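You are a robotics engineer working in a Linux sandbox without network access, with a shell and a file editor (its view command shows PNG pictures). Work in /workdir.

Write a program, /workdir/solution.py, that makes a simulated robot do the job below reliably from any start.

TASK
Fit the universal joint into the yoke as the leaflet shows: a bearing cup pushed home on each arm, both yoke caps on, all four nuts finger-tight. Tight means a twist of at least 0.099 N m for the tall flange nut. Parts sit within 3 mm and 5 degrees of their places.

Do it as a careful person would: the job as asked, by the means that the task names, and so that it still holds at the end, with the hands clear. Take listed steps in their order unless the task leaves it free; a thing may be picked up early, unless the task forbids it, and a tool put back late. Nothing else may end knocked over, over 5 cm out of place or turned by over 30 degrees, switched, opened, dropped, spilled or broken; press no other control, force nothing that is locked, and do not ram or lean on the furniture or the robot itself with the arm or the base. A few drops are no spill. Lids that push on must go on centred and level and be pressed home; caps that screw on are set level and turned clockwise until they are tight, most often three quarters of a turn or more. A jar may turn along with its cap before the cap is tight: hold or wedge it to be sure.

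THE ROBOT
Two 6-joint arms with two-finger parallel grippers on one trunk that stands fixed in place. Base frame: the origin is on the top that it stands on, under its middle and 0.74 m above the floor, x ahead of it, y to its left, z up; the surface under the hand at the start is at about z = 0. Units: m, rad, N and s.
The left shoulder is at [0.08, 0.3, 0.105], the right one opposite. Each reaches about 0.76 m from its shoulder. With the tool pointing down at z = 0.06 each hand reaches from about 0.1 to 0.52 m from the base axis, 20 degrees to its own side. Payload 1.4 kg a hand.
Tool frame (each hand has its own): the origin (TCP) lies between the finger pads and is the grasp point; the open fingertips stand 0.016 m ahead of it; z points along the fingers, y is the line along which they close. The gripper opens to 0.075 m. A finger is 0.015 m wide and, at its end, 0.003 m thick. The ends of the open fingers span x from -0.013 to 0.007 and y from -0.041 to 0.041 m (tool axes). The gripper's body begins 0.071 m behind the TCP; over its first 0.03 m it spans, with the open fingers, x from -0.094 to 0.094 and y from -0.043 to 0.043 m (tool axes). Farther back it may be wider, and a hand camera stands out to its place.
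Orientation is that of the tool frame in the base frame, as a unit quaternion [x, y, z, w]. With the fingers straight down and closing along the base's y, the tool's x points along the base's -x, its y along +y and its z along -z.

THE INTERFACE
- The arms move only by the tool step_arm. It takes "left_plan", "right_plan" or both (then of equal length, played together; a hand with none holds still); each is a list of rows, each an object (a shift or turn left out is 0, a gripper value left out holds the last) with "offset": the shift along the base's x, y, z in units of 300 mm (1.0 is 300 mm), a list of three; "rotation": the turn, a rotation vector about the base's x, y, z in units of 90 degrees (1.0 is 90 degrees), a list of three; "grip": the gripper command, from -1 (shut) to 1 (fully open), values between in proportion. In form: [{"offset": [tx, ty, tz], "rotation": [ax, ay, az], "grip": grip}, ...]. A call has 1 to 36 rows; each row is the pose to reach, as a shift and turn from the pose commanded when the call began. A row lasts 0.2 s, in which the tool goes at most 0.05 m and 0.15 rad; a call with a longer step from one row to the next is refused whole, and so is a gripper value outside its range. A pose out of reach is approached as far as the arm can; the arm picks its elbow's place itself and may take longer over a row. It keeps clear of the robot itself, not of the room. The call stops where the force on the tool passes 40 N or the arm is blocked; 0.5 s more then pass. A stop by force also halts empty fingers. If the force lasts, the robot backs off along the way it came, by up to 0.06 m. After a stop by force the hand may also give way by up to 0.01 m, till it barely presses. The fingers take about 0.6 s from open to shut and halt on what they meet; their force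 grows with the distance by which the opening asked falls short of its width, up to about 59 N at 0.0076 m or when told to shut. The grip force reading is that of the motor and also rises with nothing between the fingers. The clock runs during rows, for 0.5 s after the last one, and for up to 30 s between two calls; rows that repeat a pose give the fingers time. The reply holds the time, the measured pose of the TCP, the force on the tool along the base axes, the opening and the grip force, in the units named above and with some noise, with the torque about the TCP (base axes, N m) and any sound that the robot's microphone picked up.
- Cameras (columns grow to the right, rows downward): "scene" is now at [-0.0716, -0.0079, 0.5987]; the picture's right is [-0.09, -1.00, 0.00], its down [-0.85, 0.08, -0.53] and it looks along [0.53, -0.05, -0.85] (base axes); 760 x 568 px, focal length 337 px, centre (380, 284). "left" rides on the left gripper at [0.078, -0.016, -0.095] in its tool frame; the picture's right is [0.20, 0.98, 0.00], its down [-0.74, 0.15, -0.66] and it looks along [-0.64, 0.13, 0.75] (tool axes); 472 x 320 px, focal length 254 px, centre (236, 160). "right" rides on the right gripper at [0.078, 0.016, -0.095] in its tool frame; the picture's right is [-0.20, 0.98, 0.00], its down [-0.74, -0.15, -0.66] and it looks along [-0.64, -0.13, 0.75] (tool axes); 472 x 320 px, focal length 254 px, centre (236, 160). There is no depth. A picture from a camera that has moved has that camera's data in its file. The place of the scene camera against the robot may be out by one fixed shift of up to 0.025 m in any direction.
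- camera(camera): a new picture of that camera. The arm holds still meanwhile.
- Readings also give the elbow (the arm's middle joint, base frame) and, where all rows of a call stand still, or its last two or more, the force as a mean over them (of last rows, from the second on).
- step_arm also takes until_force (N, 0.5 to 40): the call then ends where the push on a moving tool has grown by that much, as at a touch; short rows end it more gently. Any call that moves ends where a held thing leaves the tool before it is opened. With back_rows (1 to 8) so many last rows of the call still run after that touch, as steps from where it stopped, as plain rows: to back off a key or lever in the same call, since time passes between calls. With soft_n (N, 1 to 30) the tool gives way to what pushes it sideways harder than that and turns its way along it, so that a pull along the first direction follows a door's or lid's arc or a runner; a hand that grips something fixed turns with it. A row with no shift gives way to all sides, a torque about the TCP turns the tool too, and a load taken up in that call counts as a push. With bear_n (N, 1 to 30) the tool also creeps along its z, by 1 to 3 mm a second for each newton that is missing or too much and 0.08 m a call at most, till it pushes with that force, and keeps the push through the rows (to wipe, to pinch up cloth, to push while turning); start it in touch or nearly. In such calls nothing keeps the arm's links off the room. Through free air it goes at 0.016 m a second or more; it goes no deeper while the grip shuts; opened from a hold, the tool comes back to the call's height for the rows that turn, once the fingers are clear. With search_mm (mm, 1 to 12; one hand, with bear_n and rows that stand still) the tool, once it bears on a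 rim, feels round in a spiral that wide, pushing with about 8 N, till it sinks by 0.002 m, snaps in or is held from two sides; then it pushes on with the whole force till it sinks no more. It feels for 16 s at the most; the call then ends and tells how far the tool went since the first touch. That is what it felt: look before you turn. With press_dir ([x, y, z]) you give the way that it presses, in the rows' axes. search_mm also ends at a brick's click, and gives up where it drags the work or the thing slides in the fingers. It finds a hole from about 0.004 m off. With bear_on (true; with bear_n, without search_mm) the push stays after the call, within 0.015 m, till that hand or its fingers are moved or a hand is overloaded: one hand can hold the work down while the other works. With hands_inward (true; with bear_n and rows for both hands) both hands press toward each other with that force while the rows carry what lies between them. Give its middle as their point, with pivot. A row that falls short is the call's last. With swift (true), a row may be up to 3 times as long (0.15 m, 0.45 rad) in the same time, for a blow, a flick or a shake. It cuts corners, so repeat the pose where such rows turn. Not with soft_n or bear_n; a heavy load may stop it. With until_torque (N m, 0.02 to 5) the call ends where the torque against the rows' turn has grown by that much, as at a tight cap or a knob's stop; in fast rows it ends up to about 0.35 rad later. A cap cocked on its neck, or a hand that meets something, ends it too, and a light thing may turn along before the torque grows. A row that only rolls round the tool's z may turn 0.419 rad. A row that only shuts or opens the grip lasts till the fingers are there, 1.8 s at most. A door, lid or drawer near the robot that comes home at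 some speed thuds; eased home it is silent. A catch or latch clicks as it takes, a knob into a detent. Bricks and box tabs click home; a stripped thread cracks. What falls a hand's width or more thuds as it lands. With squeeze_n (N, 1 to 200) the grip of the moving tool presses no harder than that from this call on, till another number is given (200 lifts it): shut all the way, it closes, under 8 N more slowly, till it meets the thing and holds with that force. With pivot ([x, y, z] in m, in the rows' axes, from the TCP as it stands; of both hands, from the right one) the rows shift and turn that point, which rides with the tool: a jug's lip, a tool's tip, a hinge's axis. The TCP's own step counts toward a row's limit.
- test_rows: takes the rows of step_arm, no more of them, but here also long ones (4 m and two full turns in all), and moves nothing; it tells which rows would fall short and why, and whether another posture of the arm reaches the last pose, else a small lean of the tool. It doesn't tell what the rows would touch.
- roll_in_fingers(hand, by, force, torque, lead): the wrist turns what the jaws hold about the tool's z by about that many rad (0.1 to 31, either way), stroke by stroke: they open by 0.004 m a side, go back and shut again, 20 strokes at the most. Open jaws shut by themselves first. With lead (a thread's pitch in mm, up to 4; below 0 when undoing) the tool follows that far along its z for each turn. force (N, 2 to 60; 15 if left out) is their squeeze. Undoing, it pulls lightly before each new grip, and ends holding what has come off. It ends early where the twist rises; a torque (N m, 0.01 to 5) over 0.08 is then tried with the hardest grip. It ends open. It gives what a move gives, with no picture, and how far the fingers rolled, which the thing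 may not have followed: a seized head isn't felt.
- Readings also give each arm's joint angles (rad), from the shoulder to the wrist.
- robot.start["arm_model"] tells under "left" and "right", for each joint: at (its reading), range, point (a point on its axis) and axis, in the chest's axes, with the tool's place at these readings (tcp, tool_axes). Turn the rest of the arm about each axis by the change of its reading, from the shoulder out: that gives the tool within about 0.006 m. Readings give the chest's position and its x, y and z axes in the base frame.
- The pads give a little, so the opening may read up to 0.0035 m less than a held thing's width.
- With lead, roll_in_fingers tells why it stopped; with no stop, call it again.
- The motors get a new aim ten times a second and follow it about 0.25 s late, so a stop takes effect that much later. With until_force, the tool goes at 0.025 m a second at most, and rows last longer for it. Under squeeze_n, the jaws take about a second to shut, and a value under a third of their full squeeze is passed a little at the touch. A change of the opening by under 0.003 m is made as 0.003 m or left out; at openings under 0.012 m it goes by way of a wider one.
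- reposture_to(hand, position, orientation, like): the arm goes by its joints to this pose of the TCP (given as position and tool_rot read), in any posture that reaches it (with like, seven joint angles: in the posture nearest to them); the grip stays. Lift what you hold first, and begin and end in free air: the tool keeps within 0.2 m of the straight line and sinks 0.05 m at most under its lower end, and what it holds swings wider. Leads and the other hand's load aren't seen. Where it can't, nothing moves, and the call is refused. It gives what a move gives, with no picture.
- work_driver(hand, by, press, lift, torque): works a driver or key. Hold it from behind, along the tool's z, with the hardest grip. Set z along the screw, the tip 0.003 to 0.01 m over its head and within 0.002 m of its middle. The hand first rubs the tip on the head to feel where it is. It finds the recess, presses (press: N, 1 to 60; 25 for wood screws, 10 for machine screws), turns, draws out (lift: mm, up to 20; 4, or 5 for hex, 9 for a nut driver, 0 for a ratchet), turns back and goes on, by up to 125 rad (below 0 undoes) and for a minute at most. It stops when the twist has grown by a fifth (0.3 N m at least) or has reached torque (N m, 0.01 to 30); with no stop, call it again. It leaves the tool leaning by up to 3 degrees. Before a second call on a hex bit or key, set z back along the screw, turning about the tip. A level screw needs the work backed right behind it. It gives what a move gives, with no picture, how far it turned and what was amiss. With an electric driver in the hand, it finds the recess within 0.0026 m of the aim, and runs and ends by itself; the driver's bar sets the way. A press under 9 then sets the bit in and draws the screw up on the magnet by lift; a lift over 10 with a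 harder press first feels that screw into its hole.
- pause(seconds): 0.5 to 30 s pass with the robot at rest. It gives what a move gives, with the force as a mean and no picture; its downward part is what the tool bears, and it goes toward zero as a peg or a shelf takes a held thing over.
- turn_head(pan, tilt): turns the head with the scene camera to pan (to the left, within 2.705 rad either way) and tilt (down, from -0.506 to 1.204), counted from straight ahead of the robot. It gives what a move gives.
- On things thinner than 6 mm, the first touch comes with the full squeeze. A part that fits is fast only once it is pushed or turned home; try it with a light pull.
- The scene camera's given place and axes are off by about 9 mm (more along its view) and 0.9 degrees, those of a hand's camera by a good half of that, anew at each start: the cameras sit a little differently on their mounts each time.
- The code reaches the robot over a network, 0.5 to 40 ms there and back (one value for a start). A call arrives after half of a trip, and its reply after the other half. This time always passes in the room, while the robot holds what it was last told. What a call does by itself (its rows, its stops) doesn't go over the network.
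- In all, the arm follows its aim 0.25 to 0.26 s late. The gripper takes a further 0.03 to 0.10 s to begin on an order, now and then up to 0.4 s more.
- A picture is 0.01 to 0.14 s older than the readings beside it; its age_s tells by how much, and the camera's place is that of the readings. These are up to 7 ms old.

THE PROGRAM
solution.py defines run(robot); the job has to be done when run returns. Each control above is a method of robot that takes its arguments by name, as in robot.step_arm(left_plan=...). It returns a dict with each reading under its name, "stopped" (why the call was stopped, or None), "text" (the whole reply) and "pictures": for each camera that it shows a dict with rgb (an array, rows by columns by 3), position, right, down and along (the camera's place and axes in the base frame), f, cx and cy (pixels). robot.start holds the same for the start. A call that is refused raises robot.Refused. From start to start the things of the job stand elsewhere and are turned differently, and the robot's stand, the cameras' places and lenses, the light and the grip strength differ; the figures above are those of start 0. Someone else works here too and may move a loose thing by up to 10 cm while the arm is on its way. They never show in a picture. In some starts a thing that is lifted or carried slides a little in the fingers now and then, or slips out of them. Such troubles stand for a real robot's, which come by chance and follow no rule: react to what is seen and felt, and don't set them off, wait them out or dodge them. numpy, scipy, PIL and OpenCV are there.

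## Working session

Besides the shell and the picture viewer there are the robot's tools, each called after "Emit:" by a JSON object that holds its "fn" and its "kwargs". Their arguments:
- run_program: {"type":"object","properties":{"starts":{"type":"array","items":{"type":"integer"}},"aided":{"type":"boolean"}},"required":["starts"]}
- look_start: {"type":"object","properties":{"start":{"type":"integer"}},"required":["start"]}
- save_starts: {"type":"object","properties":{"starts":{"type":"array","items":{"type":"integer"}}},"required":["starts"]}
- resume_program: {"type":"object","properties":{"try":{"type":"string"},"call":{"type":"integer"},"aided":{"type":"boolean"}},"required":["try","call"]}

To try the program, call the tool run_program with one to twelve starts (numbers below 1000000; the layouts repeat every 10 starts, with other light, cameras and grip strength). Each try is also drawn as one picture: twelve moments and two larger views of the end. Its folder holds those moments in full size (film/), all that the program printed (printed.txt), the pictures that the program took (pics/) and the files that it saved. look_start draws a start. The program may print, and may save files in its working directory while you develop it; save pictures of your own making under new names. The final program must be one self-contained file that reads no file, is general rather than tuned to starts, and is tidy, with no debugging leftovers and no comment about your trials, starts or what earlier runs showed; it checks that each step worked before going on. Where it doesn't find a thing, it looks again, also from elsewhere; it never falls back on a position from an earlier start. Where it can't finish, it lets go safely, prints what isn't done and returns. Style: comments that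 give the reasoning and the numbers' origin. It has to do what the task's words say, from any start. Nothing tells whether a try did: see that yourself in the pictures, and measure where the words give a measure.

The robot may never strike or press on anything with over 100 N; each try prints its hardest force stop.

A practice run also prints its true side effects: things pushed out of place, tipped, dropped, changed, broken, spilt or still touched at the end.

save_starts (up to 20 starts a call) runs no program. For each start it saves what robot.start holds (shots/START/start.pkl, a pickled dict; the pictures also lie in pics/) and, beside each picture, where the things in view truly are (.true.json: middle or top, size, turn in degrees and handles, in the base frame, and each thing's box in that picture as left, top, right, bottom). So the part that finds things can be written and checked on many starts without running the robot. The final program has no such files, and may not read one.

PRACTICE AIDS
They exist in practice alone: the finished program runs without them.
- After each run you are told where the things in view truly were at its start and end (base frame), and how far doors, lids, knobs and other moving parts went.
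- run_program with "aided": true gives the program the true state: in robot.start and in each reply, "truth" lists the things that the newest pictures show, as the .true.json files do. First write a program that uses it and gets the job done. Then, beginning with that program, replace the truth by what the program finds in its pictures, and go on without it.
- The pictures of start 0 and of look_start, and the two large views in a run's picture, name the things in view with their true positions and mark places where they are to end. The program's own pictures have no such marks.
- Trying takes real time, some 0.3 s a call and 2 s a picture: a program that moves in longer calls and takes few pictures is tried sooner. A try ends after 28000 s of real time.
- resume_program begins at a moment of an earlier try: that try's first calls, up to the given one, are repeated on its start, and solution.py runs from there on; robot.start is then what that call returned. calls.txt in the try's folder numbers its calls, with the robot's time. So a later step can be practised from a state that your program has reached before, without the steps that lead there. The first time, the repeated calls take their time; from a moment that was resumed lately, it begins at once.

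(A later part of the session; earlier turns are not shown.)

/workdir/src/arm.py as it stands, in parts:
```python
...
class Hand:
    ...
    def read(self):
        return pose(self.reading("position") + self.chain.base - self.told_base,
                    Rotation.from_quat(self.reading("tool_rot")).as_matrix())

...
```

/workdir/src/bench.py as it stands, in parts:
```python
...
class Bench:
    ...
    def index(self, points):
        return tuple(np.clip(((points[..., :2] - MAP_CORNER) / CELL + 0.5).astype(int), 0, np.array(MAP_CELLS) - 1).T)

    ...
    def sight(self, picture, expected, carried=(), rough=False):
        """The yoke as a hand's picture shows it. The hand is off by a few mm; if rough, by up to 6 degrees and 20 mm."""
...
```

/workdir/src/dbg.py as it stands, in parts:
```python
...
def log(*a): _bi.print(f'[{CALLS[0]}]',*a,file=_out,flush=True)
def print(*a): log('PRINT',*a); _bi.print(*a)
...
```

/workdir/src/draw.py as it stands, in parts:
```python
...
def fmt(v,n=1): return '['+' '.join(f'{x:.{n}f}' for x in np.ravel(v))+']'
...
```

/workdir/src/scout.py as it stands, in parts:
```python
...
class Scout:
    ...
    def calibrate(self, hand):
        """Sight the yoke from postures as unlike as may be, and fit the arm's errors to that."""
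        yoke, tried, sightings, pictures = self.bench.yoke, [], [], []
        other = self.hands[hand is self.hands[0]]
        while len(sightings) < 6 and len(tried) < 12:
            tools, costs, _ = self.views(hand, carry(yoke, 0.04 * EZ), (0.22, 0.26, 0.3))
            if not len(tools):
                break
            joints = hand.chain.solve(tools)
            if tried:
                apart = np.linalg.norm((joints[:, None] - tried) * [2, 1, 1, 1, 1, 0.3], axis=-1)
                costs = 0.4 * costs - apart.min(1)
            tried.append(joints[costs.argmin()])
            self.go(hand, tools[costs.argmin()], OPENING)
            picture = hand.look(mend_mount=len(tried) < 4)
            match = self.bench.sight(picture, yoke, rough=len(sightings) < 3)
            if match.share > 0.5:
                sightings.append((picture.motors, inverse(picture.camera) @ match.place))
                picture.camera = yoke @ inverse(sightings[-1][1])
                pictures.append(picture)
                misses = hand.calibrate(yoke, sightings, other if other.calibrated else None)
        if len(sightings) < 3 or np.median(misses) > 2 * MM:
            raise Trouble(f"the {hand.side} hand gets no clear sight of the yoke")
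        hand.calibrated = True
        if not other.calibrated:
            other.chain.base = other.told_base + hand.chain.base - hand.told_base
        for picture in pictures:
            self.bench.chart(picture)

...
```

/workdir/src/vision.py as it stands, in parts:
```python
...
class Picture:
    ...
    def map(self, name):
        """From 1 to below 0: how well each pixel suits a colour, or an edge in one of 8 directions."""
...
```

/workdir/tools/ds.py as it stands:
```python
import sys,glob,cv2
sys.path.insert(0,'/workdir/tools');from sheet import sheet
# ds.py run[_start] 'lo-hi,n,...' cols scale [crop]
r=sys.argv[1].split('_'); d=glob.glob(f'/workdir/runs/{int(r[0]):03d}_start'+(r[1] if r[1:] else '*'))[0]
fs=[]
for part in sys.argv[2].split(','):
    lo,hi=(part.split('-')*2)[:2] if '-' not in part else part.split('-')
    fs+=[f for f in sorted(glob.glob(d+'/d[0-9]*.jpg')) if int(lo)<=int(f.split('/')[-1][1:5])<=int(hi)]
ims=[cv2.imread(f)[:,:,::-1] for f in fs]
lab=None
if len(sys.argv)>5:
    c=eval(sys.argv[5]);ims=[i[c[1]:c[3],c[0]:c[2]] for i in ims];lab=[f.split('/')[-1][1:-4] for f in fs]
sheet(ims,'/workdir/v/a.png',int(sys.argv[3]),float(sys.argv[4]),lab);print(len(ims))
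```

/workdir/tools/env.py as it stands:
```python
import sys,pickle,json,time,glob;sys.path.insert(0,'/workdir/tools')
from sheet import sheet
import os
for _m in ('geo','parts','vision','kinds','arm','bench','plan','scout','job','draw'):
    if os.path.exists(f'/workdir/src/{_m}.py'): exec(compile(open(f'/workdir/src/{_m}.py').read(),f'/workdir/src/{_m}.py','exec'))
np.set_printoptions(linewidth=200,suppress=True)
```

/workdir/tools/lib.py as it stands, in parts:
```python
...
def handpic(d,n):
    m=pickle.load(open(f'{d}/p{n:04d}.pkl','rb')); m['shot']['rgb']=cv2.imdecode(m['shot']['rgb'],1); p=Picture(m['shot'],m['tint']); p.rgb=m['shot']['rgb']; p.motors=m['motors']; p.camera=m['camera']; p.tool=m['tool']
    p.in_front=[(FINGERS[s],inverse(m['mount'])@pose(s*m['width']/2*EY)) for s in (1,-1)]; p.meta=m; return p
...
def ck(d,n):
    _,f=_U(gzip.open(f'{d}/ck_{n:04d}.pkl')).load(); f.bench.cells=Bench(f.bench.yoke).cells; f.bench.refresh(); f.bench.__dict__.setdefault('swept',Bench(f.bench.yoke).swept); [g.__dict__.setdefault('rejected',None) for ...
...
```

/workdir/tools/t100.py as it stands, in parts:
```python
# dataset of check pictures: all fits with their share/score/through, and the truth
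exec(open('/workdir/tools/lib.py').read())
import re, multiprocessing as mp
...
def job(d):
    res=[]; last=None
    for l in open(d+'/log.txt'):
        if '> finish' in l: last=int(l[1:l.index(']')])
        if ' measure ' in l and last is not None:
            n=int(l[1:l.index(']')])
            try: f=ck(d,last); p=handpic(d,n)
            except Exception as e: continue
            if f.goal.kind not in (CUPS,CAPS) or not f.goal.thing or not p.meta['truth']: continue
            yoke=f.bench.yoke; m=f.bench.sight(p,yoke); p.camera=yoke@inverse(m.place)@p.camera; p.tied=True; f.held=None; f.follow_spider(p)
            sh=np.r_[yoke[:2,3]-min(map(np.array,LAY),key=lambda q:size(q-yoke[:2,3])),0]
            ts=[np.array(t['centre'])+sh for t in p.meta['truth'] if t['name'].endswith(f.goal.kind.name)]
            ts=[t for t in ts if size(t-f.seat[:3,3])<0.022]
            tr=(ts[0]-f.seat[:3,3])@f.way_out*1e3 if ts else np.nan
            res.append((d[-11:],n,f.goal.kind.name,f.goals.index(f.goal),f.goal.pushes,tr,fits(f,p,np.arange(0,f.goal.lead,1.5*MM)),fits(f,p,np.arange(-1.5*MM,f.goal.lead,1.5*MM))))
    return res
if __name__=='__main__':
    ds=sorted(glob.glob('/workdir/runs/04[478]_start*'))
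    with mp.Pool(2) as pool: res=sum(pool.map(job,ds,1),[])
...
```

View /workdir/v/a.png

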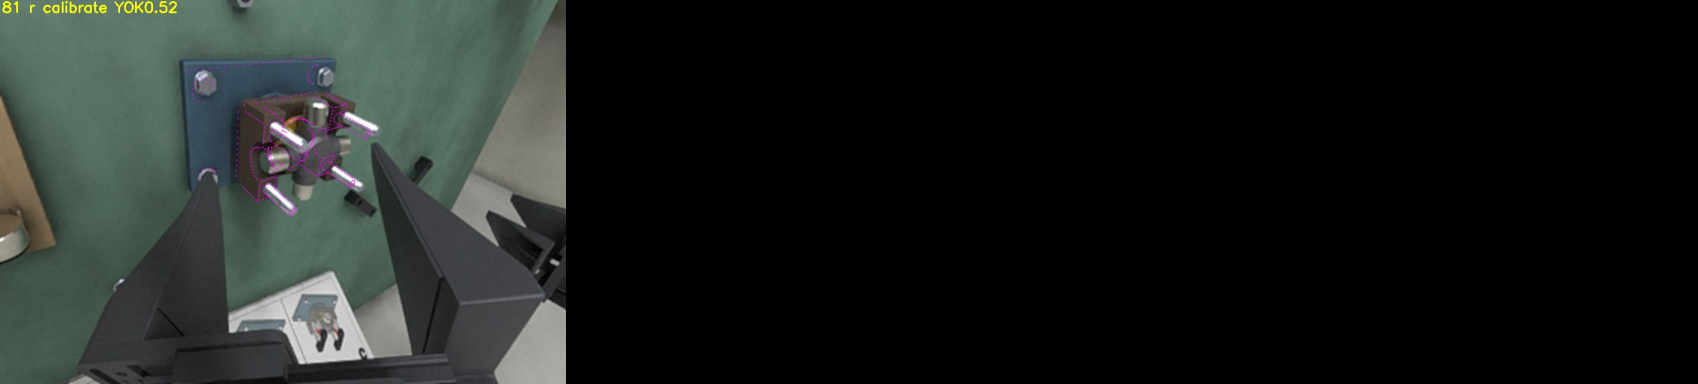

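```bash
cd /workdir && python3 tools/ds.py 50_108 '79-91' 4 0.5; for r in runs/04[478]_* runs/050_*; do grep -h "< calibrate" $r/log.txt | sed "s|^|$(basename $r) |" ; done | cut -c1-170 | awk '{print}' | head -90
```

```text
7
044_start30 [19] < calibrate errors [-0.4 -0.3 0.1 -0.2 -1.3 -3.6 -0.0 -0.3 2.5 2.0 -0.0 0.0] base [3.5 -8.0 0.0] true [3.6 -7.6 0.0] mount [-1.5 -7.8 15.0 -0.1 0.2 0.2] 
044_start31 [19] < calibrate errors [1.4 0.9 0.3 2.3 0.7 -0.7 0.0 -0.6 1.1 0.8 -0.0 -0.0] base [5.4 20.3 0.0] true [1.6 19.1 0.0] mount [0.9 -0.7 -0.3 0.3 0.2 -0.2] 0.95
044_start31 [72] < calibrate errors [-0.3 0.1 -0.1 -2.6 -1.4 0.1 0.0 -1.8 1.2 2.9 -0.0 0.0] base [-9.8 15.1 0.0] true [1.6 19.1 0.0] mount [-7.3 -1.0 5.5 0.0 0.2 -0.4] 0.
044_start33 [19] < calibrate errors [-2.0 -0.9 0.6 1.3 -2.1 0.2 0.0 2.6 1.4 0.3 0.0 -0.0] base [0.7 3.9 0.0] true [-5.2 5.8 0.0] mount [-0.6 -1.7 2.4 0.4 0.2 -0.0] 0.96
044_start33 [243] < calibrate errors [-0.2 0.4 0.0 -1.2 -0.4 -5.7 -0.0 -0.1 0.4 0.8 -0.0 0.0] base [-9.1 7.6 0.0] true [-5.2 5.8 0.0] mount [-1.6 -1.9 -2.3 0.0 -0.1 -0.0]
044_start34 [17] < calibrate errors [0.7 0.7 0.5 2.3 -2.5 1.6 -0.0 -0.5 1.0 1.6 -0.0 -0.0] base [10.8 3.9 0.0] true [8.7 10.6 0.0] mount [5.0 -0.6 -4.3 -0.2 0.1 -0.3] 0.9
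044_start34 [68] < calibrate errors [1.0 -0.0 0.2 -0.7 0.5 -0.6 -0.0 -0.1 0.8 1.9 -0.0 0.0] base [11.3 5.8 0.0] true [8.7 10.6 0.0] mount [-0.2 -1.3 3.0 -0.2 -0.0 -0.1] 0
044_start35 [18] < calibrate errors [0.9 0.3 -0.0 -2.8 -0.5 -1.4 0.0 -0.1 0.4 0.8 -0.0 -0.0] base [-23.7 -2.5 0.0] true [-5.8 -0.4 0.0] mount [5.7 -2.4 1.6 -0.0 -0.1 0.1]
044_start35 [74] < calibrate errors [-0.3 -0.1 0.3 2.0 0.7 3.5 0.0 0.6 2.4 2.2 -0.0 -0.0] base [3.3 -2.1 0.0] true [-5.8 -0.4 0.0] mount [-2.5 1.9 8.1 -0.0 0.2 0.2] 0.98
044_start39 [19] < calibrate errors [0.5 -0.6 0.8 -0.5 -1.8 0.3 0.0 1.0 0.0 -1.0 -0.0 0.0] base [9.0 7.3 0.0] true [16.8 14.0 0.0] mount [-5.0 4.3 1.3 -0.1 0.1 0.1] 0.96
044_start39 [39] < calibrate errors [0.7 -1.1 0.4 -3.5 0.4 0.5 0.0 2.5 -0.8 -1.4 0.0 0.0] base [4.2 10.7 0.0] true [16.8 14.0 0.0] mount [3.6 -2.4 7.2 -0.3 -0.0 0.2] 0.99
044_start42 [17] < calibrate errors [1.3 0.2 0.2 -1.6 0.5 -2.2 -0.0 0.1 -0.8 -0.6 0.0 0.0] base [-24.8 8.7 0.0] true [-7.1 10.2 0.0] mount [-1.9 -0.9 3.2 -0.2 -0.1 0.2] 0
044_start42 [68] < calibrate errors [-0.6 -0.6 -0.0 -0.5 -2.7 1.8 0.0 1.8 1.7 1.0 0.0 -0.0] base [-8.2 4.3 0.0] true [-7.1 10.2 0.0] mount [7.6 2.7 -2.1 -0.7 0.2 0.5] 0.9
044_start43 [18] < calibrate errors [-1.3 -0.4 -0.1 1.3 -2.1 0.0 0.0 1.6 3.0 3.5 0.0 -0.0] base [4.3 -12.4 0.0] true [-0.4 -5.6 0.0] mount [-1.2 2.9 3.1 -0.2 0.3 -0.2] 0.
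044_start43 [853] < calibrate errors [0.4 -0.2 -0.3 -1.4 -0.3 -6.4 0.0 2.0 1.0 0.8 0.0 -0.0] base [-10.4 -5.3 0.0] true [-0.4 -5.6 0.0] mount [-0.6 0.8 1.3 -0.2 -0.1 0.1]
044_start47 [18] < calibrate errors [1.2 0.7 -0.4 -0.9 1.2 0.8 0.0 -0.5 0.1 0.3 0.0 0.0] base [-19.4 -5.7 0.0] true [-10.2 -5.0 0.0] mount [8.0 0.2 1.5 0.3 0.4 -0.5] 0.98
044_start47 [74] < calibrate errors [-0.9 -0.5 0.0 0.2 0.2 -3.1 0.0 0.5 2.8 1.8 -0.0 -0.0] base [-10.5 -1.8 0.0] true [-10.2 -5.0 0.0] mount [-6.9 2.7 3.4 -0.4 0.1 0.0] 0
044_start48 [17] < calibrate errors [1.1 -0.1 -0.2 -3.2 -0.6 -2.7 -0.0 1.1 -0.4 0.6 0.0 0.0] base [-14.4 22.2 0.0] true [8.2 25.1 0.0] mount [3.6 -2.0 -2.4 0.6 0.0 -0.4] 
044_start48 [93] < calibrate errors [0.3 -0.2 0.2 2.2 0.4 -2.9 -0.0 1.1 2.2 1.6 -0.0 0.0] base [20.6 23.9 0.0] true [8.2 25.1 0.0] mount [8.0 -2.0 -3.9 0.4 0.1 -0.0] 0.95
047_start50 [18] < calibrate errors [1.1 0.8 -0.4 -0.4 0.2 0.7 0.0 -0.1 1.4 3.0 -0.0 -0.0] base [-21.4 -7.7 0.0] true [-11.9 -6.8 0.0] mount [-1.9 -2.5 -1.9 -0.3 0.3 -0.3
047_start50 [65] < calibrate errors [-0.8 -0.3 1.2 -0.6 -1.2 -4.1 -0.0 0.2 -0.5 -0.6 -0.0 0.0] base [-14.4 -6.4 0.0] true [-11.9 -6.8 0.0] mount [-3.2 4.7 -3.0 -0.1 -0.1 
047_start51 [18] < calibrate errors [1.3 1.1 -0.1 2.6 0.7 -0.5 -0.0 -0.4 1.3 2.8 -0.0 -0.0] base [14.0 11.1 0.0] true [9.9 9.4 0.0] mount [0.6 -2.3 -1.5 0.2 0.2 0.5] 0.92
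047_start51 [78] < calibrate errors [-0.1 -1.1 0.5 -2.5 -1.1 0.5 -0.0 5.3 -0.9 -1.7 0.0 0.0] base [-2.3 5.6 0.0] true [9.9 9.4 0.0] mount [-1.9 -3.4 -7.5 -0.1 0.1 0.1] 0.
047_start52 [18] < calibrate errors [0.8 0.6 -0.2 -1.5 0.5 -2.2 0.0 -0.3 -0.6 -0.6 -0.0 0.0] base [-4.9 12.9 0.0] true [9.0 11.0 0.0] mount [-1.5 1.0 0.5 0.4 -0.3 -0.3] 0
047_start52 [73] < calibrate errors [-1.6 -0.3 0.5 -0.5 -2.7 1.0 0.0 0.8 -0.1 2.0 0.0 0.0] base [5.0 8.7 0.0] true [9.0 11.0 0.0] mount [7.9 -1.7 1.7 -0.2 -0.2 0.1] 0.98
047_start53 [18] < calibrate errors [-2.1 -0.5 0.4 1.2 -2.2 0.3 -0.0 1.7 1.4 3.2 0.0 -0.0] base [-11.4 -21.0 0.0] true [-14.3 -16.0 0.0] mount [5.6 0.6 -5.0 -0.1 0.5 -0.1
047_start53 [39] < calibrate errors [-0.3 0.4 0.3 -1.3 -0.3 -6.1 -0.0 0.2 -0.6 -0.2 0.0 -0.0] base [-18.5 -15.0 0.0] true [-14.3 -16.0 0.0] mount [3.9 -0.8 -0.7 -0.0 -0.1
047_start54 [17] < calibrate errors [0.2 1.0 0.2 2.5 -2.5 1.9 -0.0 -0.8 0.9 0.6 0.0 -0.0] base [8.7 -0.4 0.0] true [3.6 3.5 0.0] mount [1.6 -1.4 1.7 0.5 0.0 -0.2] 0.99
047_start54 [70] < calibrate errors [0.6 -0.6 -0.6 -0.6 0.6 -0.7 -0.0 3.0 3.3 1.2 -0.0 0.0] base [4.1 1.1 0.0] true [3.6 3.5 0.0] mount [2.4 -5.5 7.5 -0.5 0.1 -0.1] 0.97
047_start55 [18] < calibrate errors [0.6 0.3 -0.2 -2.7 -0.5 -1.5 0.0 0.3 0.4 1.5 0.0 -0.0] base [-4.2 5.5 0.0] true [12.5 6.4 0.0] mount [6.1 3.2 -8.9 -0.1 0.3 0.4] 0.96
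047_start55 [69] < calibrate errors [-0.2 0.2 -0.3 2.3 1.1 3.2 -0.0 0.3 3.0 0.2 -0.0 -0.0] base [20.1 4.0 0.0] true [12.5 6.4 0.0] mount [-0.2 2.7 0.0 0.0 0.3 -0.0] 0.96
047_start56 [17] < calibrate errors [0.0 -0.0 -0.0 -3.5 -1.0 0.6 -0.0 0.9 1.1 0.4 0.0 -0.0] base [-20.1 5.9 0.0] true [-5.4 5.1 0.0] mount [1.7 2.4 3.7 -0.0 -0.0 -0.2] 0.
047_start56 [74] < calibrate errors [-0.5 -1.2 0.6 -0.3 0.1 -4.7 0.0 2.9 0.6 3.7 -0.0 -0.0] base [-3.8 11.7 0.0] true [-5.4 5.1 0.0] mount [-0.9 9.0 3.8 -0.4 -0.0 0.3] 0.
047_start57 [18] < calibrate errors [0.3 0.5 -0.1 -1.0 1.2 1.2 0.0 -0.2 -0.2 0.1 -0.0 -0.0] base [2.2 -16.2 0.0] true [6.0 -18.1 0.0] mount [2.6 5.6 -5.2 -0.2 0.2 0.3] 0.
047_start57 [68] < calibrate errors [-1.7 -0.5 -0.0 0.4 0.2 -2.9 0.0 1.6 2.1 1.8 0.0 0.0] base [3.3 -11.4 0.0] true [6.0 -18.1 0.0] mount [7.0 -2.9 -11.5 0.1 0.1 -0.1] 0.
047_start58 [17] < calibrate errors [0.5 0.0 -0.3 -3.4 -0.5 -2.6 -0.0 0.6 0.2 1.4 -0.0 -0.0] base [-11.5 3.8 0.0] true [7.8 3.8 0.0] mount [-3.5 0.7 0.7 0.3 0.1 -0.3] 0.9
047_start58 [76] < calibrate errors [-0.9 0.4 0.9 2.4 0.2 -3.3 0.0 -1.9 -0.5 -3.0 0.0 0.0] base [15.3 6.2 0.0] true [7.8 3.8 0.0] mount [7.0 4.9 -6.5 0.2 -0.2 -0.2] 0.96
047_start59 [19] < calibrate errors [0.3 0.1 0.3 -0.5 -1.7 0.4 -0.0 0.2 -0.4 -0.5 0.0 0.0] base [-14.2 -15.6 0.0] true [-7.2 -12.5 0.0] mount [1.5 2.9 -0.3 -0.2 0.5 -0.1]
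047_start59 [70] < calibrate errors [0.1 -0.5 0.0 -3.3 0.5 0.7 -0.0 0.3 -0.1 1.4 -0.0 -0.0] base [-21.9 -13.4 0.0] true [-7.2 -12.5 0.0] mount [-4.7 1.9 2.1 -0.3 0.5 0.1]
048_start60 [19] < calibrate errors [-0.4 0.9 -0.3 -0.3 0.3 1.1 -0.0 -0.3 0.6 1.9 0.0 0.0] base [-3.9 -5.7 0.0] true [-5.2 -10.1 0.0] mount [2.5 -0.8 -4.0 0.4 0.1 -0.0] 0
048_start60 [83] < calibrate errors [-1.7 -1.2 1.1 -0.5 -1.1 -3.2 0.0 6.3 -0.2 -0.8 0.0 0.0] base [-10.9 -6.2 0.0] true [-5.2 -10.1 0.0] mount [7.0 -3.3 -4.6 -0.1 0.3 -0.
048_start61 [18] < calibrate errors [0.4 1.8 -0.2 2.6 0.7 -0.5 -0.0 -1.8 0.4 0.1 0.0 0.0] base [10.2 -2.0 0.0] true [-0.2 -8.0 0.0] mount [5.4 6.7 0.3 0.0 0.1 0.5] 0.97
048_start61 [79] < calibrate errors [-1.6 -0.0 0.7 -2.6 -1.5 0.1 0.0 0.4 -1.8 0.1 -0.0 0.0] base [-16.0 -8.5 0.0] true [-0.2 -8.0 0.0] mount [-4.6 -10.3 5.0 -0.0 -0.2 0.2
048_start62 [17] < calibrate errors [0.8 0.4 0.0 -1.4 0.4 -2.7 0.0 -0.0 -0.8 -0.6 -0.0 -0.0] base [-8.2 -5.6 0.0] true [6.4 -6.4 0.0] mount [-4.9 -0.9 1.3 -0.2 -0.1 -0.4]
048_start62 [71] < calibrate errors [-1.0 -1.0 0.5 -0.4 -2.6 1.3 -0.0 2.9 0.3 2.5 0.0 0.0] base [4.8 -10.3 0.0] true [6.4 -6.4 0.0] mount [10.3 -1.5 -3.5 -0.3 -0.2 0.2] 0
048_start63 [20] < calibrate errors [-1.6 -0.6 0.7 1.4 -2.1 0.3 -0.0 1.5 0.7 1.1 -0.0 -0.0] base [19.8 7.3 0.0] true [13.4 10.6 0.0] mount [-2.8 1.7 2.1 -0.1 -0.4 -0.1] 0
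048_start64 [19] < calibrate errors [0.1 1.2 -0.4 2.6 -2.7 1.9 -0.0 -1.1 2.1 1.8 0.0 0.0] base [-6.3 -13.0 0.0] true [-10.7 -9.8 0.0] mount [4.5 0.9 -5.8 0.5 0.4 -0.2] 0.
048_start64 [78] < calibrate errors [0.4 -0.4 0.4 -0.6 0.4 -0.4 -0.0 0.6 0.5 2.3 -0.0 -0.0] base [-10.7 -12.0 0.0] true [-10.7 -9.8 0.0] mount [-5.1 -1.9 2.6 0.3 0.3 -0.5
048_start65 [18] < calibrate errors [0.8 0.2 0.1 -2.8 -0.4 -1.5 0.0 0.5 0.2 1.7 0.0 0.0] base [-21.5 4.0 0.0] true [-4.3 5.8 0.0] mount [6.2 -0.5 0.8 -0.2 -0.3 -0.0] 0.99
048_start65 [77] < calibrate errors [-0.1 -0.2 0.8 2.0 0.8 3.0 -0.0 0.3 0.8 4.2 -0.0 -0.0] base [6.2 3.6 0.0] true [-4.3 5.8 0.0] mount [-2.1 3.7 0.5 -0.5 0.2 -0.3] 0.96
048_start66 [18] < calibrate errors [0.5 0.3 -0.1 -3.5 -0.9 0.9 0.0 0.1 0.6 0.3 0.0 -0.0] base [-34.3 -11.1 0.0] true [-13.8 -9.2 0.0] mount [4.5 1.4 2.7 0.2 -0.0 -0.1] 0
048_start66 [76] < calibrate errors [-0.1 -1.1 0.8 -0.3 0.2 -4.6 0.0 4.1 -0.2 2.5 -0.0 0.0] base [-13.8 -5.0 0.0] true [-13.8 -9.2 0.0] mount [2.3 -0.8 -0.5 -0.0 -0.3 0.1
048_start67 [18] < calibrate errors [0.3 0.4 -0.4 -0.9 1.2 1.0 0.0 -0.1 0.6 0.7 -0.0 -0.0] base [-4.3 6.5 0.0] true [-0.6 4.7 0.0] mount [-3.4 -1.5 5.9 0.5 -0.3 -0.1] 0.9
048_start67 [68] < calibrate errors [-1.6 -0.5 0.0 0.2 0.2 -3.0 -0.0 1.0 3.2 3.5 -0.0 -0.0] base [-3.2 11.4 0.0] true [-0.6 4.7 0.0] mount [-4.1 -4.9 0.4 -0.2 -0.1 -0.1] 
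048_start68 [18] < calibrate errors [-1.2 0.0 0.8 2.2 0.3 -2.7 -0.0 0.2 0.3 3.5 -0.0 0.0] base [1.1 9.2 0.0] true [-6.0 4.0 0.0] mount [-5.5 -5.7 5.4 -0.5 0.1 0.2] 0.97
048_start68 [378] < calibrate errors [-0.3 -0.5 -0.3 -3.5 -0.4 -2.6 0.0 2.0 0.9 1.6 0.0 -0.0] base [-19.9 8.0 0.0] true [-6.0 4.0 0.0] mount [2.0 4.3 -3.2 0.2 0.1 0.1] 0.
048_start69 [19] < calibrate errors [-0.7 -1.2 1.0 -0.3 -1.8 -0.3 -0.0 2.0 0.2 -0.4 -0.0 0.0] base [18.9 2.4 0.0] true [17.5 6.1 0.0] mount [1.3 0.6 -3.4 -0.1 -0.2 -0.1] 
048_start69 [71] < calibrate errors [-0.0 -0.5 -0.1 -3.4 0.4 0.6 0.0 0.2 0.7 2.6 -0.0 0.0] base [3.2 5.8 0.0] true [17.5 6.1 0.0] mount [-1.5 6.4 -3.3 0.2 -0.2 -0.3] 0.94
048_start70 [19] < calibrate errors [-2.3 -0.3 0.4 -0.3 -1.5 -4.3 0.0 -0.4 1.6 0.3 -0.0 -0.0] base [-17.2 8.2 0.0] true [-11.7 4.2 0.0] mount [1.6 -1.8 2.3 -0.2 -0.2 -0.1
048_start70 [638] < calibrate errors [0.4 1.3 -0.9 -0.3 0.3 1.2 0.0 -0.7 1.8 2.5 0.0 0.0] base [-16.9 7.4 0.0] true [-11.7 4.2 0.0] mount [4.3 3.9 6.8 0.3 -0.1 -0.2] 0.97
048_start73 [19] < calibrate errors [-1.1 -0.7 0.8 1.3 -2.1 0.5 0.0 1.6 0.1 0.5 -0.0 0.0] base [21.9 -19.3 0.0] true [15.0 -14.2 0.0] mount [8.5 7.3 -6.3 0.1 -0.0 -0.1] 0
048_start73 [386] < calibrate errors [0.4 -0.3 0.3 -1.4 -0.5 -6.1 0.0 1.0 0.8 0.7 0.0 0.0] base [5.8 -15.0 0.0] true [15.0 -14.2 0.0] mount [-4.0 4.7 11.6 -0.3 0.1 0.3] 0
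050_start100 [18] < calibrate errors [-1.3 0.1 0.3 -0.3 -1.1 -3.5 -0.0 -0.5 0.9 5.2 -0.0 -0.0] base [-6.0 4.0 0.0] true [-2.1 2.2 0.0] mount [0.8 -11.4 0.9 -0.0 0.1 0.0] 
050_start101 [18] < calibrate errors [0.7 1.4 -0.1 2.4 0.7 -0.8 0.0 -0.8 0.8 1.6 0.0 -0.0] base [27.4 -13.4 0.0] true [19.4 -18.0 0.0] mount [-3.7 1.9 2.4 -0.6 0.0 0.4] 0
050_start101 [94] < calibrate errors [-0.5 -1.3 0.6 -2.6 -1.2 0.4 0.0 5.4 -0.5 -2.1 0.0 -0.0] base [6.2 -20.6 0.0] true [19.4 -18.0 0.0] mount [1.2 0.1 -3.2 -0.6 0.1 0.2]
050_start102 [18] < calibrate errors [0.5 0.5 -0.1 -1.5 0.6 -2.0 -0.0 -0.0 -1.0 -0.7 0.0 -0.0] base [-20.2 15.0 0.0] true [-7.6 12.0 0.0] mount [-5.4 9.4 4.6 -0.2 -0.1 0.
050_start102 [75] < calibrate errors [-1.9 -0.4 -0.0 -0.4 -2.7 1.2 -0.0 0.6 1.8 2.0 -0.0 0.0] base [-12.5 11.5 0.0] true [-7.6 12.0 0.0] mount [2.4 -4.3 -1.2 -0.2 -0.2 0.
050_start103 [17] < calibrate errors [-0.7 -0.4 0.2 1.3 -2.1 0.3 0.0 1.3 2.0 2.6 0.0 -0.0] base [26.2 -5.1 0.0] true [18.4 0.9 0.0] mount [-6.1 2.0 7.9 0.1 -0.3 -0.1] 0.9
050_start104 [18] < calibrate errors [-0.5 0.5 0.1 2.4 -2.5 1.9 -0.0 0.0 1.7 3.2 0.0 0.0] base [5.8 -7.0 0.0] true [-3.3 -5.1 0.0] mount [0.2 2.0 -3.2 0.2 -0.2 -0.0] 0.97
050_start104 [65] < calibrate errors [-0.2 0.1 0.1 -0.6 0.6 -0.4 0.0 -0.5 0.9 0.9 -0.0 -0.0] base [-6.2 -4.5 0.0] true [-3.3 -5.1 0.0] mount [-1.2 1.2 10.9 -0.2 0.4 -0.1]
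050_start105 [18] < calibrate errors [0.2 0.5 -0.0 -2.9 -0.4 -1.2 -0.0 -0.4 0.2 1.3 -0.0 -0.0] base [0.7 0.5 0.0] true [14.7 -0.3 0.0] mount [-1.6 -1.2 -5.2 0.1 0.1 -0.0]
050_start105 [71] < calibrate errors [-0.4 -0.5 0.6 2.0 0.9 3.6 -0.0 1.6 1.5 4.1 -0.0 0.0] base [23.0 -1.0 0.0] true [14.7 -0.3 0.0] mount [-0.7 -2.3 0.8 -0.4 0.1 0.2] 0.
050_start106 [18] < calibrate errors [0.5 0.6 0.0 -3.4 -1.2 0.6 -0.0 -0.4 -0.1 -0.5 0.0 -0.0] base [-22.2 5.9 0.0] true [-2.1 6.4 0.0] mount [1.2 1.3 -0.6 0.4 -0.5 -0.0] 
050_start106 [76] < calibrate errors [-0.7 -1.3 0.2 -0.5 0.2 -5.4 -0.0 2.8 2.6 5.5 -0.0 -0.0] base [-1.0 13.2 0.0] true [-2.1 6.4 0.0] mount [2.8 -0.5 2.6 0.2 0.2 -0.1] 0
050_start107 [17] < calibrate errors [1.1 0.7 -0.4 -0.9 1.1 0.9 -0.0 -0.7 0.1 0.6 0.0 -0.0] base [-16.2 -8.0 0.0] true [-7.3 -7.3 0.0] mount [1.3 -6.4 0.4 -0.0 -0.1 -0.1]
050_start107 [68] < calibrate errors [-0.9 -0.7 -0.1 0.2 0.2 -2.7 -0.0 1.5 3.5 4.3 -0.0 0.0] base [-7.3 -4.1 0.0] true [-7.3 -7.3 0.0] mount [5.1 -3.1 -4.1 -0.6 0.5 0.2] 
050_start108 [17] < calibrate errors [-1.1 0.3 -0.7 -3.0 -0.8 -3.4 -0.0 0.7 0.1 2.7 -0.0 -0.0] base [7.7 9.4 0.0] true [17.8 3.7 0.0] mount [3.1 3.2 -3.3 0.0 -0.2 0.2] 0.
050_start108 [91] < calibrate errors [-2.6 -0.5 2.4 2.1 -0.5 -4.5 -0.0 -7.5 -1.4 -5.4 -0.0 0.0] base [20.3 11.2 0.0] true [17.8 3.7 0.0] mount [5.8 -3.4 -6.5 -0.0 0.1 -0.
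050_start109 [18] < calibrate errors [1.1 0.5 -0.4 -0.5 -1.7 0.9 -0.0 -0.3 1.5 0.1 0.0 -0.0] base [4.8 -18.9 0.0] true [18.7 -12.9 0.0] mount [-0.0 -0.5 -1.2 0.7 -0.2 0.2
050_start109 [71] < calibrate errors [0.7 -0.6 0.3 -3.5 0.4 0.1 -0.0 0.9 -1.0 1.3 -0.0 -0.0] base [6.0 -17.0 0.0] true [18.7 -12.9 0.0] mount [-8.2 -3.6 -0.9 0.2 -0.2 -0.
050_start110 [19] < calibrate errors [1.1 1.3 -0.3 -0.4 0.3 1.1 -0.0 -1.3 0.7 1.6 0.0 -0.0] base [4.6 9.1 0.0] true [13.6 9.1 0.0] mount [1.1 -0.3 -3.4 0.0 -0.0 0.1] 0.99
050_start110 [72] < calibrate errors [-1.0 -0.6 0.1 -0.3 -1.4 -3.5 0.0 2.4 2.6 0.1 0.0 0.0] base [11.4 9.4 0.0] true [13.6 9.1 0.0] mount [0.1 -7.1 0.2 -0.1 0.0 0.1] 0.96
050_start111 [18] < calibrate errors [0.7 1.6 -0.0 2.5 0.7 -0.6 0.0 -1.4 0.4 0.2 0.0 -0.0] base [10.9 24.3 0.0] true [3.2 19.5 0.0] mount [0.8 2.8 -2.1 -0.2 0.3 -0.2] 0.9
050_start111 [91] < calibrate errors [-1.3 -1.1 0.5 -2.5 -1.3 -0.2 -0.0 4.2 -0.3 -1.0 -0.0 0.0] base [-11.8 18.2 0.0] true [3.2 19.5 0.0] mount [-3.6 -2.1 -2.1 0.1 0.2 -0
```

View /workdir/v/a.png

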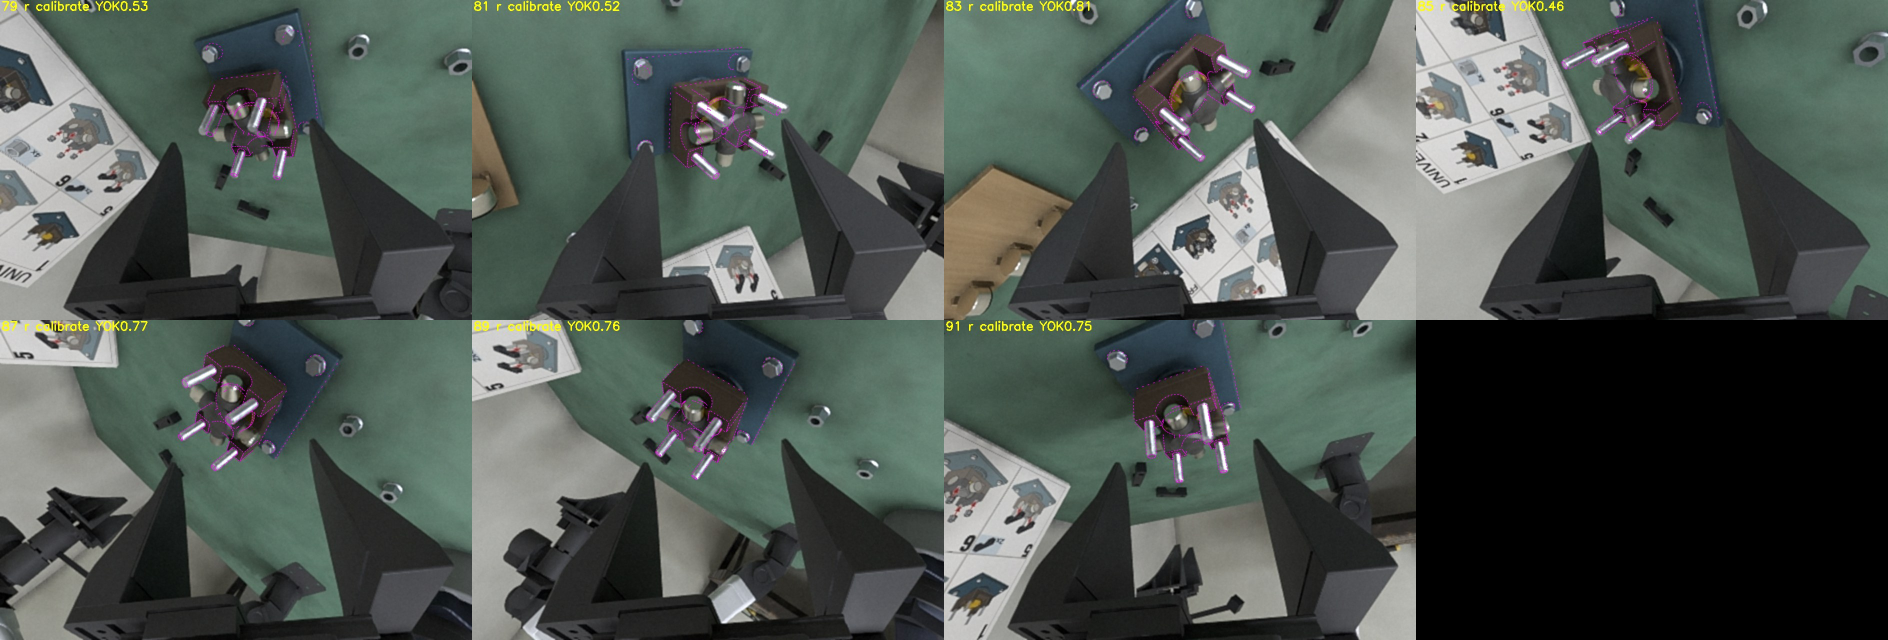

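```bash
cd /workdir && export OMP_NUM_THREADS=1 && cat > tools/t102.py <<'EOF'
# calibration pictures of dev runs -> v/cal.pkl (run, n, index in its calibration, ck before)
exec(open('/workdir/tools/lib.py').read())
import multiprocessing as mp
def cals(d):
    out=[]; last=None; cur=None
    for l in open(d+'/log.txt'):
        if not l.startswith('['): continue
        n=int(l[1:l.index(']')])
        if '> pick' in l or '> put t' in l or '> finish' in l: last=n
        if '> calibrate' in l: cur=(n,last)
        if cur and ('< calibrate' in l or 'no clear sight' in l):
            ns=[k for k in range(cur[0]+1,n+1) if os.path.exists(f'{d}/p{k:04d}.pkl')]; out.append((d,cur[1],ns,'<' in l)); cur=None
    return out
def job(c):
    d,last,ns,ok=c; f=ck(d,last); r=[]
    for i,n in enumerate(ns):
        p=handpic(d,n); m=f.bench.sight(p,f.bench.yoke,rough=sum(x>0.5 for x in r)<3); r.append(m.share)
    return r
if __name__=='__main__':
    cs=sum((cals(d) for d in sorted(glob.glob('/workdir/runs/04[478]_start*')+glob.glob('/workdir/runs/050_start*'))),[])
    pickle.dump(cs,open('/workdir/v/cal.pkl','wb'))
    with mp.Pool(2) as pool: res=pool.map(job,cs,1)
    pickle.dump(res,open('/workdir/v/cal_old.pkl','wb'))
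    a=np.concatenate(res); print(len(a),np.histogram(a,np.arange(0,1.01,0.05))[0])
    for c,r in zip(cs,res):
        if min(r)<0.66: print(c[0][-12:],c[2][0],c[3],fmt(np.array(r),2))
EOF
time python3 tools/t102.py
```

```text
519 [  0   0   0   0   0   0   0   0   1   2   5   3   4   6  21  43 110 182 134   8]
/044_start39 8 True [0.60 0.90 0.97 0.91 0.92 0.94]
/044_start48 7 True [0.66 0.86 0.94 0.86 0.87 0.86]
/044_start48 68 False [0.57 0.60 0.79 0.58 0.76 0.40 0.74]
/047_start55 59 True [0.87 0.62 0.79 0.85 0.81 0.81]
/047_start56 62 True [0.82 0.47 0.86 0.88 0.88 0.96 0.89]
/047_start58 66 True [0.85 0.54 0.82 0.84 0.89 0.84]
/048_start61 69 True [0.88 0.61 0.92 0.87 0.85 0.89]
/048_start69 8 True [0.58 0.80 0.91 0.87 0.83 0.82]
050_start106 53 False [0.55 0.68 0.81 0.73 0.78 0.82]
050_start108 7 True [0.54 0.78 0.78 0.83 0.85 0.90]
050_start108 79 True [0.53 0.52 0.81 0.46 0.77 0.76 0.75]
real	1m12.582s
user	2m21.952s
sys	0m0.706s
```

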